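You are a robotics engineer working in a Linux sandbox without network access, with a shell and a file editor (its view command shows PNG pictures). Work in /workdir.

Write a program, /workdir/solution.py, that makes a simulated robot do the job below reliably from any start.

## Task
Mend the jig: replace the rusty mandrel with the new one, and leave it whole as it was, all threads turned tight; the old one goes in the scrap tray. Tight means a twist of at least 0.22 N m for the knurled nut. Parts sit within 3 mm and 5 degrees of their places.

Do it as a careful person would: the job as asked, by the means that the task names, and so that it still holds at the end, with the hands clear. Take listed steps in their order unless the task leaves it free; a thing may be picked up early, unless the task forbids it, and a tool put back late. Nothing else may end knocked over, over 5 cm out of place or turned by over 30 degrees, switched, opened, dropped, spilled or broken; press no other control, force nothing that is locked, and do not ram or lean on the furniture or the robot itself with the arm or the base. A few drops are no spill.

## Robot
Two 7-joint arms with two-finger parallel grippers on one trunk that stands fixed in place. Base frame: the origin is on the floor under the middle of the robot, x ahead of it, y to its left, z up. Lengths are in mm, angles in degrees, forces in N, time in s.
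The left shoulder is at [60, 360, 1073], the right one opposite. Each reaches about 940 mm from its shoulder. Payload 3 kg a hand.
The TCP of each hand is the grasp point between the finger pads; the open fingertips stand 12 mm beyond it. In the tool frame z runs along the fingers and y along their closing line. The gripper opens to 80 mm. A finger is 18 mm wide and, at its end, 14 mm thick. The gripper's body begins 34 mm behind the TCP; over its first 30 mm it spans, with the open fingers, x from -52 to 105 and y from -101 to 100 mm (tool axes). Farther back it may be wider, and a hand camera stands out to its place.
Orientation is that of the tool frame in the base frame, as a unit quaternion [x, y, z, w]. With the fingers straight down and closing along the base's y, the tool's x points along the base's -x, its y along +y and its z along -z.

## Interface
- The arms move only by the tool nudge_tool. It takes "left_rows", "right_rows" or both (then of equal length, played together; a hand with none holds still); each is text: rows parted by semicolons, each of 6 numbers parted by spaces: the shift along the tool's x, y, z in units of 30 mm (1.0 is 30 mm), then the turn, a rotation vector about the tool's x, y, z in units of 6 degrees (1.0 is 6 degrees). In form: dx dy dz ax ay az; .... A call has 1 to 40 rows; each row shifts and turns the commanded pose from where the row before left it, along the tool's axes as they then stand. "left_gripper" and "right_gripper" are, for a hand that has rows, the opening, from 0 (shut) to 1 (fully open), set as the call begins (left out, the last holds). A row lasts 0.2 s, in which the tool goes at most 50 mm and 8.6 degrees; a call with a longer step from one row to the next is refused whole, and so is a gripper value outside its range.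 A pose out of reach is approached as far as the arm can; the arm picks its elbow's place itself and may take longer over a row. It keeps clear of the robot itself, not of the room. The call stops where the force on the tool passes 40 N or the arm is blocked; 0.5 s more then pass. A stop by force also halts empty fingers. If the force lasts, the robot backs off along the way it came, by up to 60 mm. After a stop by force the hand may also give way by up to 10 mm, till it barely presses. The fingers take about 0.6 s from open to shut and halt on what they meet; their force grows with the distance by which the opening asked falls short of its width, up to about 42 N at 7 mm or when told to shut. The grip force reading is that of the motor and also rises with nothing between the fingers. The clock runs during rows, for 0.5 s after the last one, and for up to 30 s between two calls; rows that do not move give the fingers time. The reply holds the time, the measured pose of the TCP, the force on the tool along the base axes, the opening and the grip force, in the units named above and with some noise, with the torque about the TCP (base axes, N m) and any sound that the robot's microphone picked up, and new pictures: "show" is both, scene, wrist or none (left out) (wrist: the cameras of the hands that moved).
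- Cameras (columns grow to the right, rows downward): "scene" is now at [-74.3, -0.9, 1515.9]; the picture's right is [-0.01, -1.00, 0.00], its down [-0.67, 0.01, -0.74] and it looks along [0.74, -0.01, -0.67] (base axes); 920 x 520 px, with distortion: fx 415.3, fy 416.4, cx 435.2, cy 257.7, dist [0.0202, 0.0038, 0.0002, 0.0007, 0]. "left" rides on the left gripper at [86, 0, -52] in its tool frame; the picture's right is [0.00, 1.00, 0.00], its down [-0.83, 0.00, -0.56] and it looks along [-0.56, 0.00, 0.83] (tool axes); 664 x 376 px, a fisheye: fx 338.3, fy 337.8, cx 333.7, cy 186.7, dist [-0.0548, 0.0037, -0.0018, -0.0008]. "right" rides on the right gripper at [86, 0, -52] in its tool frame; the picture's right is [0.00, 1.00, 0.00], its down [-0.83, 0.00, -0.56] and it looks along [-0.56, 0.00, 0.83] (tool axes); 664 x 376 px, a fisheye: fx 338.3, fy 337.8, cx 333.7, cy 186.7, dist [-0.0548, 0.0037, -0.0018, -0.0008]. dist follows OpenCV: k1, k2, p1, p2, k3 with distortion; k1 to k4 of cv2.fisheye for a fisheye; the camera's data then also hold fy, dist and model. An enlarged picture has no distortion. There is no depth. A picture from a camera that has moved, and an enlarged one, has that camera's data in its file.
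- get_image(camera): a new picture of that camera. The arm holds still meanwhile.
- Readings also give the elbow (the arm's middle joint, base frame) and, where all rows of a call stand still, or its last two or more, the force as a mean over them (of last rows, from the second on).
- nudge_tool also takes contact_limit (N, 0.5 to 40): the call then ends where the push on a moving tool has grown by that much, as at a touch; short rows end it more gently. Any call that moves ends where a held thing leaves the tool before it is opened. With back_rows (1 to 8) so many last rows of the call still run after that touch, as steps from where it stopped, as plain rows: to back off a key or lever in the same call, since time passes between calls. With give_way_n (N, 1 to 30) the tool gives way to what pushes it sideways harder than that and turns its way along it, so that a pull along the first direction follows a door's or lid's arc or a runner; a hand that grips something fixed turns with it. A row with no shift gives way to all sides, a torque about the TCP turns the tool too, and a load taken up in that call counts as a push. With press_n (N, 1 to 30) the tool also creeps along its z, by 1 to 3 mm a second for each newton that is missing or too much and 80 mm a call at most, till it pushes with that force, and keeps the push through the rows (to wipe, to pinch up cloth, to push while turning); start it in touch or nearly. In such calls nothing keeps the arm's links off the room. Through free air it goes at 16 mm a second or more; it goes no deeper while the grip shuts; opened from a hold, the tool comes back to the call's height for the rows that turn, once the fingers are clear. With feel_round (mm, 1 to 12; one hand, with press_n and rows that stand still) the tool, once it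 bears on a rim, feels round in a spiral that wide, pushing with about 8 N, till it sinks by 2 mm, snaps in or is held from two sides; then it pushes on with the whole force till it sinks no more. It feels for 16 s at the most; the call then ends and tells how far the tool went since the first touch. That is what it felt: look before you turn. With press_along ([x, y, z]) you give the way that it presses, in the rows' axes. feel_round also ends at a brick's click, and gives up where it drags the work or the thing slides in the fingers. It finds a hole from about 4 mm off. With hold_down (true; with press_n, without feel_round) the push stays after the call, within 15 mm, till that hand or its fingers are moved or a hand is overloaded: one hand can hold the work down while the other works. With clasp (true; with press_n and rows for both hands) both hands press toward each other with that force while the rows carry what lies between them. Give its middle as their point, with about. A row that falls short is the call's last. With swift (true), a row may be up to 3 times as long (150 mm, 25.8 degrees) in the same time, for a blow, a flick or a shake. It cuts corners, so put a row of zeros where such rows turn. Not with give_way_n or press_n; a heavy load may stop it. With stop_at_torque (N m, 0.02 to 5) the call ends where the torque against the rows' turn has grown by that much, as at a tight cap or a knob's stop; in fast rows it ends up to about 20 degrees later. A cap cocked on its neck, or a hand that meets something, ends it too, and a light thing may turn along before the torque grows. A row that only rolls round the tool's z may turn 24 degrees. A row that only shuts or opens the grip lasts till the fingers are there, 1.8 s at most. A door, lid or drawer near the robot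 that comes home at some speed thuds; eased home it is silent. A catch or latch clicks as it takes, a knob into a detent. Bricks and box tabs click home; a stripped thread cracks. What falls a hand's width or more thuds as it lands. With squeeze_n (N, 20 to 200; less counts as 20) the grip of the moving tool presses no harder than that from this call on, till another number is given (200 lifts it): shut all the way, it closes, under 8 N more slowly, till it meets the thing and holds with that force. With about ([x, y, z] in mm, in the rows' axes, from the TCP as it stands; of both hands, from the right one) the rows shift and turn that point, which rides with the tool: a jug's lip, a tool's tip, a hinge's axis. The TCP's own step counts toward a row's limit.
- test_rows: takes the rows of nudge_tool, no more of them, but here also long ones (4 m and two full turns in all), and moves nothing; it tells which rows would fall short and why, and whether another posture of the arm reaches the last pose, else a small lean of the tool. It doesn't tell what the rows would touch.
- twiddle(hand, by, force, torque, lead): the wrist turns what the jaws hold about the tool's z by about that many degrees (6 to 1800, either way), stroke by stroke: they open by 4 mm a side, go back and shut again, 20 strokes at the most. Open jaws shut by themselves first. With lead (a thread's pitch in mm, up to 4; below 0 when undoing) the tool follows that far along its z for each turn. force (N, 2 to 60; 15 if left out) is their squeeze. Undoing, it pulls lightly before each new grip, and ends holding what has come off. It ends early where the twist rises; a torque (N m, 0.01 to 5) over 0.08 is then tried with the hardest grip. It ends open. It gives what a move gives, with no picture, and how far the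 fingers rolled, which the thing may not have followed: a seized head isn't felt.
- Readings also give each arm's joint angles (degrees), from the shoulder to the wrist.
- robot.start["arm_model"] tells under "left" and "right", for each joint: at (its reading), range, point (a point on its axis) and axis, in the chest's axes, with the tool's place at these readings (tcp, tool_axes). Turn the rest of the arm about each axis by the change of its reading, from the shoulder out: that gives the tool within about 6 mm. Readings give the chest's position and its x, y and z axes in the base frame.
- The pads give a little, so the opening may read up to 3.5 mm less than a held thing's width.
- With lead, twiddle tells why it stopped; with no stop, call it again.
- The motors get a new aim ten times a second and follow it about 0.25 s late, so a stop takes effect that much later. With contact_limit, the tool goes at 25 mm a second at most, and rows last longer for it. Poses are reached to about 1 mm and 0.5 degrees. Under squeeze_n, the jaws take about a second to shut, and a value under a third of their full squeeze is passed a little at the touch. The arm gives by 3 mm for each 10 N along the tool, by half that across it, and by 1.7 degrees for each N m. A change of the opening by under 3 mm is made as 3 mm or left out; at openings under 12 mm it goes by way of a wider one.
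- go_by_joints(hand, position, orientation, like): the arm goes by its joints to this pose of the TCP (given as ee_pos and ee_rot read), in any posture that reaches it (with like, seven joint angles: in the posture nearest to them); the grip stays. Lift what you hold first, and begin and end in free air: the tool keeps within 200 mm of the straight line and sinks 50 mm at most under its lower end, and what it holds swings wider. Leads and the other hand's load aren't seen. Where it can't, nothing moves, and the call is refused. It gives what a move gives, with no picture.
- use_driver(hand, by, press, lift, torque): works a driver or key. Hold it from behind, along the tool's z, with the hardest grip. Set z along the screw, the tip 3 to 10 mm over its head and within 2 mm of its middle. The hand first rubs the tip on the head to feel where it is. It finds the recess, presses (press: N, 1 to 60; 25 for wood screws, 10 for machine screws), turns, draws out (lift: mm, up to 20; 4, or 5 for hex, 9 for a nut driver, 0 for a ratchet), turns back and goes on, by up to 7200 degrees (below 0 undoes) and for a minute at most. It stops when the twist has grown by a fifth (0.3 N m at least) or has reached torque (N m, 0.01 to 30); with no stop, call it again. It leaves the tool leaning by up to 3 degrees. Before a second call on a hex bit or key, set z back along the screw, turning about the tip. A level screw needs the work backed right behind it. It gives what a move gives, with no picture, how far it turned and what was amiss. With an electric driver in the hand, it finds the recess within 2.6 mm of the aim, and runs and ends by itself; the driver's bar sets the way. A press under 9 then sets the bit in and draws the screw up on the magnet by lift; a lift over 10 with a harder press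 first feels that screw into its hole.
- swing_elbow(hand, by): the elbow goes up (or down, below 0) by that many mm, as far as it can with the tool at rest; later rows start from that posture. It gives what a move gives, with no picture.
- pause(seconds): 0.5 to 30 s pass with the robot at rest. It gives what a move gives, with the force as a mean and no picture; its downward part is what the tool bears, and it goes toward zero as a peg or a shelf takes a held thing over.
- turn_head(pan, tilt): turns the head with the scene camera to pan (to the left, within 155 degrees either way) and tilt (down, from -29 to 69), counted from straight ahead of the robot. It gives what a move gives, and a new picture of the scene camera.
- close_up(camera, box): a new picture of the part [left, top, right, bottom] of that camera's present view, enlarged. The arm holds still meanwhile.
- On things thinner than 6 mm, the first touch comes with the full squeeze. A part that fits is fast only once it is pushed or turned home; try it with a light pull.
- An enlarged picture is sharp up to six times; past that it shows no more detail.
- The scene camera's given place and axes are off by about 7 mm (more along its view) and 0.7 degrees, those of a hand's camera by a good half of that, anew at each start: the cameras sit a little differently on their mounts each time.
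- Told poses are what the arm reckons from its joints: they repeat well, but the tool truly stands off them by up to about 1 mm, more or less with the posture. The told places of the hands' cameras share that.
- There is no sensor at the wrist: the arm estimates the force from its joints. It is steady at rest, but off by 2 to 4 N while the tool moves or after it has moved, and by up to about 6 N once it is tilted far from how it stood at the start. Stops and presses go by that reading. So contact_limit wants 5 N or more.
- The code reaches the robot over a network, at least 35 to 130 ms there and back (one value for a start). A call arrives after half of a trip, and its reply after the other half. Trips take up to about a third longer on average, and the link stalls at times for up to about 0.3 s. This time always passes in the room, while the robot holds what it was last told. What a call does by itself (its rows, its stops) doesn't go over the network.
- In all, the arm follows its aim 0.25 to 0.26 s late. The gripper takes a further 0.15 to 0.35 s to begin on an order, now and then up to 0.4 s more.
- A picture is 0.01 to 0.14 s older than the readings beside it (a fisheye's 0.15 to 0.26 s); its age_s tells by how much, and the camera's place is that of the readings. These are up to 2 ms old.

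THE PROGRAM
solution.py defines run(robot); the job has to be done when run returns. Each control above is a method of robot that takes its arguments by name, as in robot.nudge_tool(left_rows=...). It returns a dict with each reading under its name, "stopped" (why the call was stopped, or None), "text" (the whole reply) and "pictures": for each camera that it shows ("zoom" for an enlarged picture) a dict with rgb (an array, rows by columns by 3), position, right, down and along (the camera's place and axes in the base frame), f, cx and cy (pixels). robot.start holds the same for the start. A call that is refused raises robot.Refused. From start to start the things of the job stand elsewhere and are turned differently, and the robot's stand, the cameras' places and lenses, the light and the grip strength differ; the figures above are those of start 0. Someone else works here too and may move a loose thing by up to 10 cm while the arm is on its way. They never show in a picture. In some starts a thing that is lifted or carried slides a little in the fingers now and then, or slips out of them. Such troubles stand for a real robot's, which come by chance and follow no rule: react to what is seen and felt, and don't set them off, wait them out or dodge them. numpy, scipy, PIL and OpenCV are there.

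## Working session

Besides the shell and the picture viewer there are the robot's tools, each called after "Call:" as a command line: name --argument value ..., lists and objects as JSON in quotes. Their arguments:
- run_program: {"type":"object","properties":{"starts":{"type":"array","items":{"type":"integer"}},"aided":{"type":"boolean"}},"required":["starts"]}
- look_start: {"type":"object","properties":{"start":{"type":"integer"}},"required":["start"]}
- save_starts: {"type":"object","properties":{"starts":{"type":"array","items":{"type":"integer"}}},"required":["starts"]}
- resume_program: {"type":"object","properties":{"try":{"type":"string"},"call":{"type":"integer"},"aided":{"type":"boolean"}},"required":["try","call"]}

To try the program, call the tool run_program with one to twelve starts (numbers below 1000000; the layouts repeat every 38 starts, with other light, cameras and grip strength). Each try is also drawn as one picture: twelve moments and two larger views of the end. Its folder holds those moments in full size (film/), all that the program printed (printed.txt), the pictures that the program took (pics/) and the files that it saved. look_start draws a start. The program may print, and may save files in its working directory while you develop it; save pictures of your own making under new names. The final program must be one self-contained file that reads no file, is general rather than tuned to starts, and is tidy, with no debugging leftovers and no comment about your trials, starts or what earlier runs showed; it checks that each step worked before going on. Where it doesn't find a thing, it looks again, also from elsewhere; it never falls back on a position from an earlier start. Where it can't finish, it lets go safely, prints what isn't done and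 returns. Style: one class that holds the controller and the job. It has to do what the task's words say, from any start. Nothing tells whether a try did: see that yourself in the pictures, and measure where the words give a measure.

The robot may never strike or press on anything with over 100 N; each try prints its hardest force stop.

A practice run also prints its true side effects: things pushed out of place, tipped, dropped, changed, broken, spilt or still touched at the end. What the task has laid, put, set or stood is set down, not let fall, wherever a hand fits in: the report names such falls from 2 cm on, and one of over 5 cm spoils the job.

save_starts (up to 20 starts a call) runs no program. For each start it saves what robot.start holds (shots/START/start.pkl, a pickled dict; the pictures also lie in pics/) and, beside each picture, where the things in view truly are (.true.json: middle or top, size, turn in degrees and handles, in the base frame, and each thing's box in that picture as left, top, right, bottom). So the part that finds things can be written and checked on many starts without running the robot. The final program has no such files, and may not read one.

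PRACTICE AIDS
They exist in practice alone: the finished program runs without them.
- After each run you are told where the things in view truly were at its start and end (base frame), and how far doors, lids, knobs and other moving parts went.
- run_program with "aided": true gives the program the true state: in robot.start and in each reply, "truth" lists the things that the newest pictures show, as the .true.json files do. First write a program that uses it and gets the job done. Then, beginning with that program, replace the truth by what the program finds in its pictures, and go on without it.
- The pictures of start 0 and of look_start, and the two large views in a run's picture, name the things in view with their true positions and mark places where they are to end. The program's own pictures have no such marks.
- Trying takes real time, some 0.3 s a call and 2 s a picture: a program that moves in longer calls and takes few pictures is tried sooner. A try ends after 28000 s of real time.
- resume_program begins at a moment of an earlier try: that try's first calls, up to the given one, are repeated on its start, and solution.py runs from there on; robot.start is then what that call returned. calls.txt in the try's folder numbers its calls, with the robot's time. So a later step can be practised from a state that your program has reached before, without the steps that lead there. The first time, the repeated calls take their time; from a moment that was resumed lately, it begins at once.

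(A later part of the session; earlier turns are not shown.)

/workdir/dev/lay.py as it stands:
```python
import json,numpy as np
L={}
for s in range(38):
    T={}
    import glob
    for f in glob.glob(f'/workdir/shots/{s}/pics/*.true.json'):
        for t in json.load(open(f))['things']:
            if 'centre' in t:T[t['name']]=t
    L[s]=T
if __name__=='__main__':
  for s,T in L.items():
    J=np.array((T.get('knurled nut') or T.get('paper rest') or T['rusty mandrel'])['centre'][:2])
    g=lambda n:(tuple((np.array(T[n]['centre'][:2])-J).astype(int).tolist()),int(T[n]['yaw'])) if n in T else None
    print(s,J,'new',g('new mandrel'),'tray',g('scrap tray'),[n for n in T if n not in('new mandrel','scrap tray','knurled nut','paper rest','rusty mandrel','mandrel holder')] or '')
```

```bash
cd /workdir && cat dev/vt.py dev/s1.py dev/lib.py dev/mk.sh dev/e18.py; python dev/lay.py
```

```text
import sys,glob,json,time,pickle;sys.path.insert(0,'/workdir/dev')
exec(''.join(open(f'/workdir/src/{n}.py').read() for n in('a_geometry','b_vision','c_arm')))
from lib import load
from lay import L
from montage import montage
np.set_printoptions(precision=2,suppress=True,linewidth=170)
def view_of(f):
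    p=load(f) if isinstance(f,str) else f
    return View(np.log(p['rgb'].astype(np.float32)+15),eye_of(p),p['f'],np.array([p['cx'],p['cy']]))
def rgb(v): return np.clip(np.exp(v.image)-15,0,255).astype(np.uint8)[:,:,::-1].copy()
def draw(v,items,blockers=(),im=None):
    im=rgb(v) if im is None else im
    for shape,place in items:
        pts,n,h=outline(v,placed(shape,place),blockers,120)
        for u in project(v,pts)[0]: cv2.circle(im,tuple(int(round(x*16)) for x in u),12,(255,0,255),-1,cv2.LINE_AA,4)
    return im
def jigpos(s): return np.r_[(L[s].get('knurled nut') or L[s]['paper rest'])['centre'][:2],720]
exec(open('/workdir/dev/vt.py').read())
ims=[]
for f in sorted(glob.glob('runs/023_start*/calib.pkl')):
    s=int(f.split('start')[1].split('/')[0]);log,st,Jp=pickle.load(open(f,'rb'));v=view_of(log[0][1]);items=[];t=time.time();out=[]
    for name in('jig','holder','tray'):
        c=search(v,SHAPES[name],[turned(a*Z) for a in range(-90,90,5)],np.array([760,0,720.]),540)
        ms=[match(v,SHAPES[name][:1],p,np.diag([5,5,8,.5,.5,3.])) for p in c];m=max(ms,key=lambda m:m.quality)
        out.append(f"{name} {m.place[:3,3].round()} {np.round([x.quality for x in ms],2)}");items.append((SHAPES[name],m.place))
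    J=items[0][1];items+=[(SHAPES[n],J@pose(PARTS[n].seat*Z)) for n in('rest','nut','old')]
    ms=[match(v,SHAPES['new'],items[1][1]@h,np.diag([1.5,1.5,1.5,1,1,.1])) for h in HOLDER_SEATS];items.append((SHAPES['new'],max(ms,key=lambda m:m.quality).place))
    print(s,*out,np.round([m.quality for m in ms],2),round(time.time()-t,1))
    b=bench_map(v,J[:3,3],sum((placed(*i) for i in items),[]));im=draw(v,items)
    for u in project(v,b.grid[b.free&(np.indices(b.free.shape)%8==0).all(0)])[0]: cv2.circle(im,tuple(u.round().astype(int).tolist()),1,(0,255,0),-1)
    for u in project(v,b.walls[b.walls[:,2]<J[2,3]+15]-10*Z)[0]: cv2.circle(im,tuple(u.round().astype(int).tolist()),2,(0,0,255),-1)
    ims.append(im);print(len(b.walls))
montage(ims,2,'dev/m.png');print({k:len(v) for k,v in SKINS.items()})
import numpy as np, cv2, pickle, json
from scipy.spatial.transform import Rotation as Rot
np.set_printoptions(precision=2,suppress=True,linewidth=160)
def unit(v):
    v=np.asarray(v,float);return v/np.linalg.norm(v)
def rot(axis,deg): return Rot.from_rotvec(unit(axis)*np.radians(deg)).as_matrix()
def frame(z,x):
    z=unit(z);x=np.asarray(x,float);x=unit(x-z*(x@z));return np.column_stack([x,np.cross(z,x),z])
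def side(az,dip,cam_up=True):
    a,d=np.radians([az,dip])
    z=np.array([np.cos(a)*np.cos(d),np.sin(a)*np.cos(d),-np.sin(d)])
    x=np.array([np.cos(a)*np.sin(d),np.sin(a)*np.sin(d),np.cos(d)])
    return frame(z,x if cam_up else -x)
class Kin:
    def __init__(s,start,hand):
        m=start['arm_model'][hand]
        s.at=np.array(m['at']);s.rng=np.array(m['range']);C=np.array(start['chest axes']).T;c=np.array(start['chest position'])
        s.pt=np.array(m['point'])@C.T+c;s.ax=np.array(m['axis'])@C.T;s.ax/=np.linalg.norm(s.ax,axis=1)[:,None]
        s.tcp=C@np.array(m['tcp'])+c;s.R0=Rot.from_matrix(C@np.array(m['tool_axes']).T).as_matrix()
    def fk(s,q):
        R=np.eye(3);t=np.zeros(3);P=[];A=[]
        for i in range(7):
            P.append(R@s.pt[i]+t);A.append(R@s.ax[i])
            r=cv2.Rodrigues(s.ax[i]*np.radians(q[i]-s.at[i]))[0]
            t=t+R@(s.pt[i]-r@s.pt[i]);R=R@r
        return R@s.tcp+t,R@s.R0,np.array(P),np.array(A)
    def ik(s,p,R,q0,it=80,margin=3):
        q=np.array(q0,float)
        for k in range(it):
            p1,R1,P,A=s.fk(q)
            e=np.r_[(p-p1)/300,cv2.Rodrigues(R@R1.T)[0].ravel()]
            if np.linalg.norm(e)<1e-3: return q,True
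            J=np.vstack([np.cross(A,p1-P).T/300,A.T])
            dq=J.T@np.linalg.solve(J@J.T+1e-3*np.eye(6),e)
            dq*=min(1,0.3/np.abs(dq).max())
            q=np.clip(q+np.degrees(dq),s.rng[:,0]+margin,s.rng[:,1]-margin)
        return q,False
class Dev:
    def __init__(s,robot):
        s.r=robot;s.T=truth(robot.start);s.last=dict(robot.start);s.cmd={h:s.meas(h) for h in ('left','right')}
    def upd(s,r,show=True):
        s.last.update({k:v for k,v in r.items() if k!='pictures'})
        for l in r['text'].split(chr(10)):
            if not l.startswith(('left','right','time_s','chest','head','taken','stops so')) and 'times;' not in l and 'changed by as much' not in l: print('   >>',r.get('time_s'),l[:200])
        if 'truth' in r: s.T.update(truth(r))
        return r
    def pose(s,h): return s.cmd[h]
    def meas(s,h):
        return np.array(s.last[h+'_ee_pos'],float),Rot.from_quat(s.last[h+'_ee_rot']).as_matrix()
    def rows(s,h,path):
        p,R=s.pose(h);out=[]
        for p1,R1 in path:
            out.append(' '.join('%.5f'%v for v in np.r_[R.T@(p1-p)/30,Rot.from_matrix(R.T@R1).as_rotvec(degrees=True)/6]));p,R=p1,R1
        return ';'.join(out)
    def line(s,h,p1,R1=None,mm=30,deg=7):
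        p,R=s.pose(h);p1=np.array(p1,float);R1=R if R1 is None else R1
        w=Rot.from_matrix(R1@R.T).as_rotvec()
        n=int(max(1,np.ceil(np.linalg.norm(p1-p)/mm),np.ceil(np.degrees(np.linalg.norm(w))/deg)))
        return [(p+(p1-p)*k/n,Rot.from_rotvec(w*k/n).as_matrix()@R) for k in range(1,n+1)]
    def play(s,h,path,grip=None,**kw):
        for i in range(0,len(path),40):
            a={h+'_rows':s.rows(h,path[i:i+40])}
            if grip is not None:a[h+'_gripper']=min(1,grip/80)
            r=s.upd(s.r.nudge_tool(**a,**kw))
            s.cmd[h]=s.meas(h) if r['stopped'] else path[i:i+40][-1]
            if r['stopped']:break
        return r
    def move(s,h,p,R=None,mm=30,deg=7,grip=None,**kw):
        return s.play(h,s.line(h,p,R,mm,deg),grip,**kw)
    def both(s,tl,tr,mm=45,deg=8,**kw):
        n=max(len(s.line('left',*tl,mm,deg)),len(s.line('right',*tr,mm,deg)));a={}
        for h,(p1,R1) in (('left',tl),('right',tr)):
            p,R=s.cmd[h]=s.meas(h);p1=np.array(p1,float);w=Rot.from_matrix(R1@R.T).as_rotvec()
            a[h+'_rows']=s.rows(h,[(p+(p1-p)*k/n,Rot.from_rotvec(w*k/n).as_matrix()@R) for k in range(1,n+1)]);s.cmd[h]=(p1,R1)
        return s.upd(s.r.nudge_tool(**a,**kw))
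    def grip(s,h,w,n=4,**kw):
        return s.upd(s.r.nudge_tool(**{h+'_rows':';'.join(['0 0 0 0 0 0']*n),h+'_gripper':w/80},**kw))
    def joints(s,h,p,R,like=None):
        kw={} if like is None else dict(like=[float(v) for v in like])
        r=s.upd(s.r.go_by_joints(hand=h,position=[float(v) for v in p],orientation=[float(v) for v in Rot.from_matrix(R).as_quat()],**kw))
        s.cmd[h]=(np.array(p,float),R);return r
    def say(s,h,tag='',r=None):
        L=s.last;p,R=s.meas(h);c,C=s.cmd[h]
        print(tag,'t',L['time_s'],p,'err',p-c,Rot.from_matrix(R@C.T).as_rotvec(degrees=True),'F',L[h+'_contact_force'],'T',L[h+'_ft_torque'],'w',L[h+'_grip_width'],L[h+'_finger_force'],'q',np.round(L[h+'_joint angles']).astype(int),(L.get('stopped') or '')[:90],*[l for l in L['text'].split(chr(10)) if 'sound' in l or 'hear' in l])
    def cam(s,c):
        r=s.upd(s.r.get_image(camera=c));return r['pictures'][c]
    def zoom(s,c,P,rad,pic=None):
        pic=pic or s.cam(c)
        u=project(pic,P);d=np.linalg.norm(np.array(P)-pic['position']);h=rad*pic['f']/d
        H,W=pic['rgb'].shape[:2]
        b=[max(0,u[0]-h),max(0,u[1]-h),min(W,u[0]+h),min(H,u[1]+h)]
        return s.r.close_up(camera=c,box=[int(round(v)) for v in b])['pictures']['zoom']
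def project(pic,P):
    P=np.asarray(P,float);M=np.array([pic['right'],pic['down'],pic['along']]);q=(P.reshape(-1,3)-pic['position'])@M.T
    x=q[:,:2]/q[:,2:];r2=(x**2).sum(1,keepdims=True);m=pic.get('model')
    if m=='fisheye':
        r=np.hypot(q[:,0],q[:,1])[:,None]+1e-9;t=np.arctan2(r,q[:,2:]);k=pic['dist']
        x=q[:,:2]/r*t*(1+k[0]*t**2+k[1]*t**4+k[2]*t**6+k[3]*t**8)
    elif m=='radial':
        k=pic['dist'];x=x*(1+k[0]*r2+k[1]*r2**2)
    u=x*[pic['f'],pic.get('fy',pic['f'])]+[pic['cx'],pic['cy']]
    return u.reshape(P.shape[:-1]+(2,))
def load(f):
    p=json.load(open(f[:-4]+'.json'));p={k:(np.array(v) if isinstance(v,list) else v) for k,v in p.items()};p['rgb']=cv2.imread(f)[:,:,::-1].copy();return p
def truth(r):
    return {t['name']:t for t in r['truth'] if 'centre' in t}
#!/bin/bash
# usage: mk.sh experiment.py : solution.py = lib + experiment
cat /workdir/dev/lib.py /workdir/$1 > /workdir/solution.py
def run(robot):
    d=Dev(robot);D=side(0,90,False);J=np.array(d.T['knurled nut']['centre'] if 'knurled nut' in d.T else d.T['paper rest']['centre'],float);J[2]=740;log=[]
    d.both(([450,380,1020],D),([450,-380,1020],D))
    d.upd(robot.turn_head(pan=0,tilt=42));log.append(('scene',robot.close_up(camera='scene',box=[190,130,640,384])['pictures']['zoom'],None,None))
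    def shot(h,kind,P,rad):
        p,R=d.meas(h);pic=d.cam(h);z=d.zoom(h,P,rad,pic);log.append((kind,z,h,dict(p=p,R=R,w=d.last[h+'_grip_width'],q=d.last[h+'_joint angles'])))
    def fingers(h,w):
        d.grip(h,w,5);p,R=d.meas(h);log.append(('fingers',robot.close_up(camera=h,box=[160,140,510,376])['pictures']['zoom'],h,dict(p=p,R=R,w=d.last[h+'_grip_width'],q=d.last[h+'_joint angles'])))
    for h,k,like in (('left',1,[35,62,0,80,-135,40,-35]),('right',-1,[30,50,0,90,-130,40,-25])):
        d.move(h,J+[-60,0,230],D,mm=45);d.grip(h,80,2);shot(h,'jig',J,110)
        d.move(h,J+[0,k*80,170],side(90*k,112),mm=45);d.grip(h,80,2);shot(h,'jig',J,110);fingers(h,80);fingers(h,30)
        d.move(h,[600,k*150,1020],D,mm=45)
        d.joints(h,[600,k*60,1020],side(-11,20),like=like);d.move(h,J+[-50,8,165]);d.grip(h,62,4);shot(h,'jig',J,110);fingers(h,62)
        d.move(h,[600,k*60,1020]);d.joints(h,[450,k*380,1020],D,like=[12,0,0,130,0,50,17])
    for l in log: l[1]['rgb']=np.array(l[1]['rgb'])
    pickle.dump((log,{k:v for k,v in robot.start.items()},J),open('calib.pkl','wb'))
0 [785. -30.] new ((17, -167), -68) tray ((10, 203), -55) 
1 [735. -30.] new ((-76, -191), -112) tray ((13, 188), -74) 
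2 [735. -30.] new ((-80, -132), -95) tray ((32, 280), -88) 
3 [735. -30.] new ((-42, -175), -99) tray ((-12, 244), -86) 
4 [735. -80.] new ((85, -258), -53) tray ((88, 173), -97) ['catch tray', 'top plate']
5 [735. -30.] new ((52, -173), -114) tray ((14, 235), -115) 
6 [735. -80.] new ((-6, -214), -57) tray None 
7 [735. -30.] new ((-62, -241), -51) tray ((-44, 261), -90) 
8 [785. -30.] new ((-103, -158), -114) tray ((4, 289), -124) 
9 [785. -80.] new ((9, -141), -85) tray ((31, 279), -74) 
10 [735. -30.] new ((20, -234), -69) tray ((-23, 202), -117) 
11 [735. -30.] new ((-33, -205), -102) tray ((-39, 271), -76) 
12 [735. -30.] new ((-13, -223), -102) tray ((66, 255), -122) 
13 [735. -30.] new ((19, -203), -107) tray ((11, 166), -114) 
14 [735. -30.] new ((72, -176), -108) tray ((-66, 235), -105) ['catch tray']
15 [735. -30.] new ((-20, -232), -126) tray ((-9, 297), -67) 
16 [735. -30.] new ((73, -243), -73) tray ((-77, -135), -144) 
17 [785. -30.] new ((24, -257), -98) tray ((-47, 291), -58) ['top plate', 'catch tray']
18 [735. -30.] new ((-126, -222), -121) tray ((65, 184), -96) 
19 [785. -30.] new ((37, -176), -124) tray ((24, 283), -75) ['catch tray', 'top plate']
20 [785. -80.] new ((-42, -259), -118) tray ((11, 171), -116) 
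21 [735. -30.] new ((86, -246), -71) tray ((28, 194), -64) 
22 [785. -80.] new ((-124, -112), -122) tray ((-27, 289), -77) ['top plate', 'catch tray']
23 [735. -80.] new ((-122, -194), -58) tray ((-30, 153), -94) 
24 [735. -30.] new ((6, -219), -122) tray None 
25 [735. -30.] new ((36, -179), -110) tray ((-39, 252), -97) ['top plate']
26 [735. -30.] new ((-128, -231), -100) tray None 
27 [735. -30.] new ((-64, -229), -95) tray ((-14, 235), -56) 
28 [785. -80.] new ((34, -198), -109) tray ((28, 293), -90) ['top plate', 'catch tray']
29 [785. -80.] new ((4, -234), -107) tray ((-29, 273), -80) 
30 [785. -80.] new ((-84, -170), -73) tray ((-30, 246), -58) ['catch tray']
31 [735. -30.] new ((-79, -208), -99) tray ((25, 233), -115) 
32 [735. -80.] new ((49, -165), -83) tray ((28, 238), -78) 
33 [735. -30.] new ((-112, -157), -104) tray ((-17, 286), -70) 
34 [735. -80.] new ((30, -208), -121) tray ((111, 256), -100) ['catch tray', 'top plate']
35 [785. -80.] new ((-92, -216), -124) tray ((-38, 234), -74) 
36 [785. -80.] new ((-35, -204), -101) tray ((15, 250), -73) 
37 [735. -80.] new ((-33, -220), -101) tray ((-4, 180), -102) ['top plate', 'catch tray']
```

```bash
cd /workdir && for f in e10 e11 e14 e15 e16; do echo "## $f"; cat dev/$f.py; done; cat shots/0/*scene*.true.json | head -c 3000; ls shots/0 runs | head -80
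```

```text
## e10
import time
def run(robot):
    d=Dev(robot);t0=time.time();D=side(0,90,False)
    d.both(([450,380,1020],D),([450,-380,1020],D))
    sc=d.upd(robot.turn_head(pan=0,tilt=42))['pictures']['scene']
    d.zoom('scene',[760,-30,740],270,sc)
    T=d.T;J=np.array(T['knurled nut']['centre']);M=np.array(T['new mandrel']['centre'])
    def show(tag):
        for h,n in (('left','paper rest'),('right','new mandrel')):
            p,R=d.meas(h);t=d.T[n]
            print(tag,d.last['time_s'],n,R.T@(t['centre']-p),t['yaw'],t['tilt'],'z',t['centre'][2],'w',d.last[h+'_grip_width'],d.last['stopped'] or '')
    print({n:t['centre'] for n,t in d.T.items() if n in('mandrel holder','scrap tray')})
    th=np.radians(35);R=frame([0,-np.sin(th),-np.cos(th)],[0,1,0]);G=J+[0,36,20]
    az=np.degrees(np.arctan2(M[1]+360,M[0]-60));Q=side(az,45,False);H=M+[0,0,30]-Q[:,2]*3
    d.both((G+[0,30,140],R),(H+[-30,0,110],side(az,70,False)),left_gripper=.75,right_gripper=.5)
    d.upd(robot.get_image(camera='left'));d.zoom('right',M,90)
    M2=np.array(d.T['new mandrel']['centre']);print('moved',M2-M);H=H+M2-M
    d.both((G+[0,0,40],R),(H+[0,0,50],Q));d.zoom('right',M2,70)
    M=np.array(d.T['new mandrel']['centre']);print('moved',M-M2);H=H+M-M2
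    d.both((G,R),(H,Q),mm=12)
    Z='0 0 0 0 0 0'
    d.upd(robot.nudge_tool(left_rows=Z,right_rows=Z,left_gripper=0,right_gripper=0,show='wrist'));show('grip')
    d.both((G+[0,0,120],R),(H+[0,0,60],Q),mm=12,show='both');show('lift')
    d.zoom('right',M+[0,0,20],50)
    for k in range(2):
        d.both((G+[-110,80,120],R),(H+[-80,-60,100],Q),mm=20,show='wrist');show('carry')
        d.both((G+[-110,80,20],R),(H+[0,0,60],Q),mm=20,show='wrist');show('back')
    d.cam('scene');show('end');print({n:t['centre'] for n,t in d.T.items() if n in('mandrel holder','scrap tray')},'real',time.time()-t0)
## e11
import time
def run(robot):
    d=Dev(robot);t0=time.time();D=side(0,90,False)
    d.both(([450,380,1020],D),([450,-380,1020],D))
    d.upd(robot.turn_head(pan=0,tilt=42))
    T=d.T;J=np.array(T['knurled nut']['centre']);M=np.array(T['new mandrel']['centre'])
    def show(tag,h,n):
        d.cam(h);p,R=d.meas(h);t=d.T[n];L=d.last
        print(tag,R.T@(t['centre']-p),t['centre'],t['yaw'],t['tilt'],'w',L[h+'_grip_width'],'F',L[h+'_contact_force'],L['stopped'] or '')
    if J[1]<-50:
        h='left';th=np.radians(25);R=frame([0,-np.sin(th),-np.cos(th)],[0,1,0]);G=J+[0,46,12+15.5]
        d.move(h,G+[0,30,140],R,mm=45,grip=62);d.move(h,G+[0,0,30]);d.move(h,G,mm=10);d.say(h,'at');d.grip(h,0,1);show('grip',h,'paper rest')
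        d.move(h,G+[0,0,115],mm=15);show('lift',h,'paper rest')
        S=G+[-175,60,-56]
        d.move(h,S+[0,0,171]);d.move(h,S+[0,0,12]);show('low',h,'paper rest');d.move(h,S-[0,0,4],mm=4,contact_limit=6);show('down',h,'paper rest');d.say(h)
        d.zoom('scene',S,120)
        d.grip(h,62,1);d.move(h,S+[0,0,80]);show('off',h,'paper rest')
        d.move(h,S+[0,0,10]);d.move(h,S,mm=5);d.grip(h,0,1);d.move(h,S+[0,0,171]);show('re',h,'paper rest')
        d.move(h,G+[0,0,115]);d.move(h,G+[0,0,22],mm=15);show('over',h,'paper rest')
        for off in ([0,0,0],[1,0,0],[2,0,0],[0,1,0],[0,2,0],[0,-2,0]):
            d.cmd[h]=d.meas(h);d.move(h,G+[0,0,22]+off,R);d.move(h,G+off+[0,0,-3],mm=4,contact_limit=7);print(off,d.meas(h)[0]-G,d.last[h+'_contact_force'],(d.last['stopped'] or '')[:50])
        show('on',h,'paper rest')
        return
    h='right';az=np.degrees(np.arctan2(M[1]+360,M[0]-60))-40
    up=J[0]>760
    Q=side(az,0,True) if up else side(az,25,False);f=side(az,0)[:,2]
    H=M+[0,0,10]-Q[:,2]*3-(f*2 if up else 0)
    r=robot.test_rows(right_rows=d.rows(h,[(H-f*40+[0,0,120],Q)]));print({k:v for k,v in r.items() if not k.startswith(('left','right','chest'))})
    if up: d.joints(h,H-f*40+[0,0,120],Q,like=[30,50,0,90,-120,40,-25])
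    else: d.move(h,H-f*40+[0,0,120],Q,mm=45)
    d.say(h,'pre');d.move(h,H-f*40,grip=40);d.zoom(h,M,70);d.move(h,H,mm=10);d.say(h,'at');d.grip(h,0,1);show('grip',h,'new mandrel')
    d.move(h,H+[0,0,25],mm=8);show('lift',h,'new mandrel');d.zoom('scene',M,130)
    l=np.cross([0,0,1],f)
    for off in (0*f,f,2*f,3*f,-2*f,l,2*l,3*l):
        d.cmd[h]=d.meas(h);d.move(h,H+[0,0,24]+off,Q,mm=8);d.move(h,H+off+[0,0,4],mm=4,contact_limit=6);print(np.round(off,1),d.meas(h)[0]-H,d.last[h+'_contact_force'],(d.last['stopped'] or '')[:30])
    show('in',h,'new mandrel')
## e14
def run(robot):
    d=Dev(robot);J=np.array([785,-80,764.]);h='left'
    def at(az,dz=0,back=0,left=0):
        R=side(az,20);a=np.radians(az);f=np.array([np.cos(a),np.sin(a),0])
        return J+[0,0,3+dz]-f*(3+back)+R[:,1]*-left,R
    def arc(a,b,step,dz=0):
        n=int(np.ceil(abs(b-a)/step));return [at(a+(b-a)*k/n,dz) for k in range(1,n+1)]
    def nut():
        d.cam(h);t=truth(d.last)['knurled nut'];print('   nut',t['centre'],t['yaw'],t['tilt'])
    def sync(): d.cmd[h]=d.meas(h)
    A=-11;b=29.3;dz=2
    d.move(h,*at(A,dz,b+4,8))
    for k in range(2):
        d.move(h,*at(A,dz,b+4,12));d.move(h,*at(A,dz,b-3,12))
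        for y in (6,2,-2,-6,-12):
            r=d.move(h,*at(A,dz,b-3,y));print(y,r['left_contact_force'],r['stopped']);nut()
        d.move(h,*at(A,dz,b+4,-12))
    d.move(h,*at(A,6,36));d.grip(h,42,4);d.move(h,*at(A,6),mm=10);d.grip(h,0,1);r=d.move(h,*at(A,14),mm=2,contact_limit=7);d.say(h,'pull');nut()
## e15
def run(robot):
    d=Dev(robot);D=side(0,90,False)
    d.both(([450,380,1020],D),([450,-380,1020],D))
    d.upd(robot.turn_head(pan=0,tilt=42))
    T=d.T;J=np.array(T['knurled nut']['centre']);M=np.array(T['new mandrel']['centre']);base={}
    def show(tag):
        o=[]
        for h,n in (('left','paper rest'),('right','new mandrel')):
            p,R=d.meas(h);t=d.T[n];v=t['centre']-p;v0=base.setdefault(n,v)
            o.append('%s %d w%.1f'%(np.round(v-v0).astype(int),t['tilt'],d.last[h+'_grip_width']))
        print(tag,d.last['time_s'],*o,(d.last['stopped'] or '')[:20])
    th=np.radians(25);R=frame([0,-np.sin(th),-np.cos(th)],[0,1,0]);G=J+[0,46,27.5]
    az=np.degrees(np.arctan2(M[1]+360,M[0]-60))-24;Q=side(az,20);f=side(az,0)[:,2];H=M+[0,0,8]-Q[:,2]*3
    d.move('left',G+[0,30,140],R,mm=45,grip=62);d.zoom('left',J+[0,0,10],110)
    d.move('left',G+[0,0,30]);d.move('left',G,mm=10);d.grip('left',0,1);d.move('left',G+[0,0,115],mm=15);d.move('left',G+[-100,120,115])
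    h='right';d.joints(h,H-f*40+[0,0,110],Q,like=[30,50,0,90,-130,40,-25]);d.zoom(h,M-[0,0,30],90)
    M2=np.array(d.T['new mandrel']['centre']);H=H+M2-M
    d.move(h,H-f*40,grip=30);d.zoom(h,M2,70);M3=np.array(d.T['new mandrel']['centre']);H=H+M3-M2
    d.move(h,H,mm=10,contact_limit=10);print('moved',M3-M,np.round(d.last['right_joint angles']).astype(int),np.round(d.meas(h)[0]-H,1));d.grip(h,0,1,show='wrist');d.cam('left');show('g')
    G=G+[-100,120,115]
    d.both((G,R),(H+[0,0,60],Q),mm=12,show='wrist');show('l')
    for k in range(4):
        d.both((G+[-60,60,0],R),(H+[-80,-60,80],Q),mm=10,show='wrist');show('c')
        d.both((G,R),(H+[0,0,60],Q),mm=10,show='wrist');show('b')
    d.upd(robot.pause(seconds=10));d.cam('left');d.cam('right');d.cam('scene');show('e');print(d.T['new mandrel']['centre'],d.T['paper rest']['centre'])
## e16
def run(robot):
    d=Dev(robot);J=np.array([785,-80,764.]);h='left'
    st0=None
    def show(tag,n,h='right'):
        L=dict(d.last);d.cam(h);t=truth(d.last).get(n) or {'centre':0,'yaw':0,'tilt':0}
        print(tag,L['time_s'],d.meas(h)[0],t['centre'],t['yaw'],t['tilt'],'w',L[h+'_grip_width'],np.round(L[h+'_joint angles']).astype(int),(L['stopped'] or '')[30:90])
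    d.move(h,[690,330,810],side(22,20));d.move(h,[690,330,768]);show('aside','knurled nut',h)
    h='right'
    def view(az,dip,up,dist,aim,rad=100):
        Q=side(az,dip,up);c=np.array(aim)-Q@np.array([-.56,0,.83])*dist-Q@[86,0,-52]
        if up: d.joints(h,c,Q,like=[30,50,0,90,-130,40,-25])
        else: d.move(h,c,Q,mm=45)
        d.grip(h,80,2);d.zoom(h,aim,rad)
    C=J+[0,0,10]
    Q=side(-10,20);f=side(-10,0)[:,2];H=np.array([785,-80,818.])-Q[:,2]*3
    d.move(h,H-f*45+[0,0,100],Q);d.move(h,H-f*45,grip=30);d.zoom(h,J,60);d.move(h,H,mm=10,contact_limit=10);d.grip(h,0,1);show('old','rusty mandrel')
    d.move(h,H+[0,0,26],mm=6);d.move(h,[680,10,844]);d.move(h,[680,60,815]);show('side','rusty mandrel')
    d.move(h,[680,60,745],side(-90,110),deg=6);show('flat','rusty mandrel');d.zoom('scene',[680,60,730],100)
    d.move(h,[680,60,728],mm=2,contact_limit=6);show('down','rusty mandrel');d.grip(h,30,1);d.move(h,[680,90,830]);show('left','rusty mandrel');d.zoom(h,[680,70,725],85)
    d.move(h,[680,0,960],side(-60,95))
    M=np.array([661,-192,798.]);az=-9;Q=side(az,20);f=side(az,0)[:,2];H2=M+[0,0,8]-Q[:,2]*3
    d.joints(h,H2-f*40+[0,0,130],Q,like=[30,50,0,90,-130,40,-25]);d.zoom(h,J,90)
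    d.move(h,H2-f*40);d.zoom(h,M-[0,0,20],60);d.move(h,H2,mm=10,contact_limit=10);d.grip(h,0,1);d.move(h,H2+[0,0,36],mm=6);show('new','new mandrel');d.zoom(h,M+[0,0,55],25)
    Q=side(-10,20);d.move(h,H+[-60,-20,24],Q);d.move(h,H+[0,0,22],mm=15);show('over','new mandrel');d.zoom(h,J+[0,0,30],60)
runs:
003_start0
004_start0
005_start0
006_start0
007_start0
008_start0
009_start0
010_start0
011_start0
012_start0
013_start1
013_start16
013_start17
013_start2
013_start22
013_start3
013_start4
013_start5
013_start6
013_start7
013_start8
013_start9
014_start0
014_start1
014_start22
015_start22
016_start22
017_start22
018_start10
018_start11
018_start12
018_start13
018_start14
018_start15
018_start18
018_start19
018_start2
018_start3
018_start4
018_start6
019_start22
020_start22
021_start22
022_start22
023_start0
023_start1
023_start16
023_start23
023_start4
023_start9

shots/0:
pics
start.pklcat: 'shots/0/*scene*.true.json': No such file or directory
```

View /workdir/start0/pics/000_scene.png

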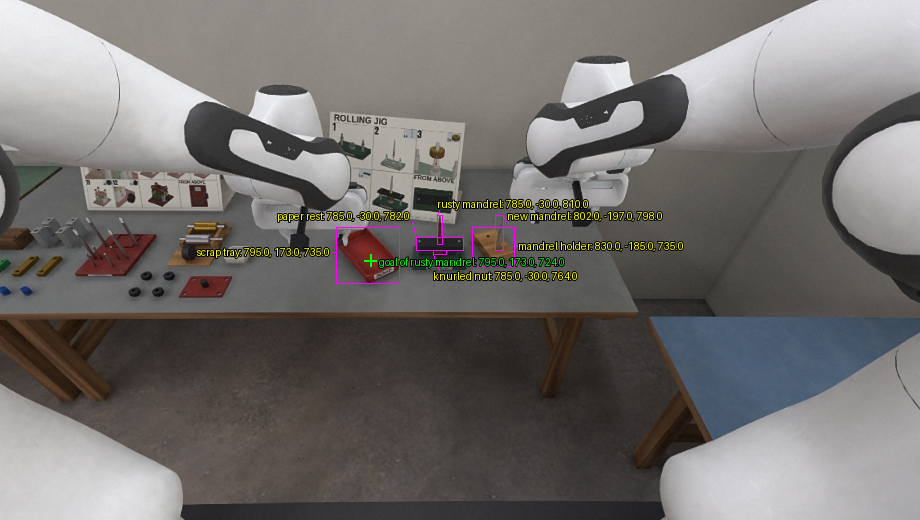

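```bash
cd /workdir && ls runs/019_start22/pics runs/020_start22/pics runs/021_start22/pics runs/023_start0/pics | grep -v json | tr '\n' ' '; cat dev/montage.py; cat dev/f1.py; cat dev/e13.py dev/e12.py; cat dev/e8.py dev/e9.py; cat runs/023_start0/calls.txt | head -20
```

```text
runs/019_start22/pics: 093_left.png 099_left.png 100_scene.png 101_zoom.png 104_right.png 105_zoom.png 109_right.png 110_zoom.png 113_right.png 114_zoom.png 119_right.png 120_zoom.png  runs/020_start22/pics: 123_zoom.png 126_left.png 130_right.png 131_zoom.png 134_right.png 139_right.png 142_right.png 143_scene.png 144_zoom.png 146_right.png 149_right.png 150_right.png 151_zoom.png 155_right.png 156_zoom.png 158_right.png 159_zoom.png 164_right.png 165_right.png 166_zoom.png 169_right.png 170_right.png 171_zoom.png  runs/021_start22/pics: 173_zoom.png 178_right.png 183_right.png 188_right.png 193_right.png 198_right.png 201_right.png 202_zoom.png 204_scene.png 205_zoom.png  runs/023_start0/pics: 000_left.png 000_right.png 000_scene.png 002_scene.png 003_zoom.png 006_left.png 007_zoom.png 011_left.png 012_zoom.png 014_zoom.png 017_zoom.png 023_left.png 024_zoom.png 027_zoom.png 033_right.png 034_zoom.png 038_right.png 039_zoom.png 041_zoom.png 044_zoom.png 050_right.png 051_zoom.png 054_zoom.png import sys,cv2,numpy as np
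def montage(ims,cols,out):
    h=max(i.shape[0] for i in ims);w=max(i.shape[1] for i in ims)
    rows=(len(ims)+cols-1)//cols
    M=np.zeros((rows*h,cols*w,3),np.uint8)
    for k,i in enumerate(ims):
        M[k//cols*h:k//cols*h+i.shape[0],k%cols*w:k%cols*w+i.shape[1]]=i
    cv2.imwrite(out,M)
if __name__=='__main__':
    out=sys.argv[1];cols=int(sys.argv[2]);sc=float(sys.argv[3])
    ims=[]
    for f in sys.argv[4:]:
        i=cv2.resize(cv2.imread(f),None,fx=sc,fy=sc,interpolation=cv2.INTER_AREA if sc<1 else cv2.INTER_CUBIC)
        cv2.putText(i,f[-28:],(3,12),0,0.4,(0,255,255),1)
        ims.append(i)
    montage(ims,cols,out)
exec(open('/workdir/dev/vt.py').read())
import pickle
s0=pickle.load(open('shots/22/start.pkl','rb'))
T0=pose(s0['right_ee_pos'],Rotation.from_quat(s0['right_ee_rot']).as_matrix());p=s0['pictures']['right']
MOUNT=np.linalg.inv(T0)@pose(p['position'],Rotation.from_matrix(axes_of(p)).as_matrix())
c=np.array([1.44,1.56,-0.49,-0.03,-0.06,0.26]);E=MOUNT@pose(c[:3],turn(c[3:]));print(E)
v=view_of('runs/020_start22/pics/131_zoom.png')
def bp(u,x):
    d=E[:3,:3]@np.r_[(np.array(u)-v.centre)/v.focal,1];return E[:3,3]+d*(x-E[0,3])/d[0]
for n,u,x in [('tip outer',(123,354),9),('tip inner',(204,354),9),('back outer',(92,471),9),('back inner',(181,469),9),('bottom inner',(194,553),-9),('bot outer',(128,553),-9),('shell tip',(86,354),9),('shell back',(46,471),9),('R tip outer',(517,355),9),('R tip inner',(437,355),9),('R back outer',(548,471),9),('R back inner',(459,469),9),('R bottom inner',(445,553),-9),('R shell',(556,355),9),('arm',(32,471),9),('arm2',(103,471),9)]:
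    print(n,bp(u,x))
im=cv2.imread('runs/020_start22/pics/131_zoom.png')[330:664,0:332];cv2.imwrite('dev/m.png',cv2.resize(im,None,fx=3,fy=3,interpolation=cv2.INTER_CUBIC))
def run(robot):
    d=Dev(robot);J=np.array([785,-80,764.]);h='left'
    def at(az,dz=0,back=0,left=0):
        R=side(az,20);a=np.radians(az);f=np.array([np.cos(a),np.sin(a),0])
        return J+[0,0,3+dz]-f*(3+back)+R[:,1]*-left,R
    def arc(a,b,step,dz=0):
        n=int(np.ceil(abs(b-a)/step));return [at(a+(b-a)*k/n,dz) for k in range(1,n+1)]
    def nut():
        d.cam(h);t=truth(d.last)['knurled nut'];print('   nut',t['centre'],t['yaw'],t['tilt'])
    def sync(): d.cmd[h]=d.meas(h)
    print(side(0,20)[:,1])
    d.move(h,[600,60,960],mm=45)
    A=-11
    d.joints(h,*at(A,140,45),like=[35,62,0,80,-135,40,-35]);d.say(h,'pre');d.zoom(h,J,100)
    d.move(h,*at(A,0,42),grip=42);d.say(h,'front');d.zoom(h,J,50)
    d.move(h,*at(A),mm=8,contact_limit=10);d.say(h,'in');d.grip(h,0,1);d.play(h,arc(A,5,2));d.say(h,'stroke');nut()
    d.grip(h,42,1);d.move(h,*at(A));d.move(h,*at(A,-3,36));d.grip(h,5,4);sync();b=29.3
    for k in range(4):
        sync();L=16;dz=-3+k*1.5
        c=[at(A,dz,b-3,L),at(A,dz,b-3,L),at(A,dz,b-3,.5*L),at(A,dz,b-3,-.3*L),at(A,dz,b-3,-L),at(A,dz,b+4,-L),at(A,dz,b+4,0),at(A,dz,b+4,L)]
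        d.play(h,([at(A,dz,b+4,L)] if k==0 else [])+c*5 if k else [at(A,dz,b+4,L)]+c*4);d.say(h,'roll');nut()
    d.move(h,*at(A,6,36));d.grip(h,42,4);d.move(h,*at(A,6),mm=10);d.grip(h,0,1);d.move(h,*at(A,14),mm=2,contact_limit=7);d.say(h,'pull');nut()
    if d.last['stopped']:return
    d.move(h,*at(A,132),mm=15);nut();d.say(h,'up')
    p,R=at(A,132);d.move(h,p+[-100,300,0]);d.say(h,'aside');d.cam('scene')
def run(robot):
    d=Dev(robot);h='left';J=np.array([785,-80,764.])
    th=np.radians(25);R=frame([0,-np.sin(th),-np.cos(th)],[0,1,0]);G=J+[0,46.8,12+15.5]
    def show(tag):
        t0=d.last['time_s'];L=dict(d.last);d.cam(h);p,Q=d.meas(h);t=d.T['paper rest']
        print(tag,t0,p-G,'rest',t['centre'],t['yaw'],t['tilt'],'F',L[h+'_contact_force'],(L['stopped'] or '')[:150])
    for mode in ('feel','give'):
      for off,yaw in (([0,-2,0],0),([1.5,0,0],0),([-1.5,1,0],0),([0,0,0],0.8)):
        d.cmd[h]=d.meas(h);Q=rot([0,0,1],yaw)@R;d.move(h,G+[0,0,18]+off,Q,mm=8)
        if mode=='feel':
            d.upd(robot.nudge_tool(left_rows='0 0 0 0 0 0;0 0 0 0 0 0',press_n=10,feel_round=4,press_along=[float(v) for v in Q.T@[0,0,-1]]))
        else:
            d.move(h,G+off+[0,0,11],mm=1,give_way_n=2)
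        show(mode+str(off)+str(yaw))
import time
def run(robot):
    d=Dev(robot);J=np.array([785,-30,764.]);h='right'
    def at(az,dz=0,back=0,left=0):
        R=side(az,20);a=np.radians(az);f=np.array([np.cos(a),np.sin(a),0])
        return J+[0,left,3+dz]-f*(3+back),R
    def arc(a,b,step,dz=0):
        n=int(np.ceil(abs(b-a)/step));return [at(a+(b-a)*k/n,dz) for k in range(1,n+1)]
    def nut():
        d.cam(h);t=truth(d.last)['knurled nut'];print('   nut',t['centre'],t['yaw'],t['tilt'],'real',round(time.time()-t0));return t['centre'][2]-764
    def sync(): d.cmd[h]=d.meas(h)
    def tq(n=6):
        T=[]
        for k in range(n):
            d.upd(robot.pause(seconds=0.5));T.append(d.last[h+'_ft_torque']+d.last[h+'_contact_force'])
        T=np.array(T);print('    T',T.mean(0),T.std(0))
    t0=time.time()
    tq(10)
    for a in range(4,-15,-2):
        d.play(h,[at(a)]);d.say(h,str(a));tq(3);nut()
    for k in range(3):
        d.grip(h,42,1);sync();d.play(h,arc(-14,6,5));d.grip(h,0,1);d.say(h,'shut');tq(3)
        for a in (2,-6,-14):
            d.play(h,arc(a+8 if a<0 else 6,a,1));d.say(h,str(a));tq(3);nut()
import time
def run(robot):
    d=Dev(robot);J=np.array([785,-30,764.]);h='right'
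    def at(az,dz=0,back=0,left=0):
        R=side(az,20);a=np.radians(az);f=np.array([np.cos(a),np.sin(a),0])
        return J+[0,left,3+dz]-f*(3+back),R
    def arc(a,b,step,dz=0):
        n=int(np.ceil(abs(b-a)/step));return [at(a+(b-a)*k/n,dz) for k in range(1,n+1)]
    def nut():
        d.cam(h);t=truth(d.last)['knurled nut'];print('   nut',t['centre'],t['yaw'],t['tilt'],'real',round(time.time()-t0));return t['centre'][2]-764
    def sync(): d.cmd[h]=d.meas(h)
    t0=time.time();b=29.3
    d.grip(h,42,1);d.move(h,*at(0,-3,34));d.grip(h,0,1);sync()
    def drag(de,sg):
        d.move(h,*at(0,-3,33,-sg*9));d.say(h,'free')
        d.move(h,*at(0,-3,b-de,-sg*9),mm=3);d.say(h,'press %g'%de)
        for y in (-7,-5,-3,-1,2,6):
            d.play(h,[at(0,-3,b-de,sg*y)]);d.say(h,'  y %d'%y)
        d.move(h,*at(0,-3,33,sg*6));sync();nut()
    drag(3,1);drag(6,1);drag(9,1)
    d.move(h,*at(0,-3,36));d.grip(h,42,1);d.move(h,*at(6),mm=10);sync()
    d.play(h,arc(6,-14,1),stop_at_torque=0.2);d.say(h,'free turn');d.move(h,*at(6))
    d.grip(h,0,1)
    for tq in (0.2,0.35,0.5):
        d.play(h,arc(6,-14,1),stop_at_torque=tq);d.say(h,'tq %g'%tq);print(d.last['stopped']);nut()
        d.grip(h,42,1);sync();d.move(h,*at(6));d.grip(h,0,1)
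    d.grip(h,42,1);d.move(h,*at(0,-3,34));d.grip(h,0,1);sync()
    drag(9,-1)
1 1.6 s nudge_tool
2 2.8 s turn_head
3 2.9 s close_up
4 6.0 s nudge_tool
5 7.0 s nudge_tool
6 7.1 s get_image
7 7.3 s close_up
8 10.8 s nudge_tool
9 11.9 s nudge_tool
10 12.0 s get_image
11 12.2 s close_up
12 13.9 s nudge_tool
13 14.0 s close_up
14 16.6 s nudge_tool
15 16.8 s close_up
16 20.2 s nudge_tool
17 24.3 s go_by_joints
18 26.3 s nudge_tool
19 28.2 s nudge_tool
20 28.3 s get_image
```

```bash
cd /workdir && python dev/montage.py dev/m.png 4 0.6 runs/020_start22/pics/{123,131,151,156,159,166,171}_zoom.png runs/019_start22/pics/{105,110,114,120}_zoom.png runs/023_start0/pics/024_zoom.png; python - <<'E'
import cv2
im=cv2.imread('/workdir/runs/023_start0/pics/003_zoom.png');cv2.imwrite('/workdir/dev/m2.png',im)
E
```

```text
(no output)
```

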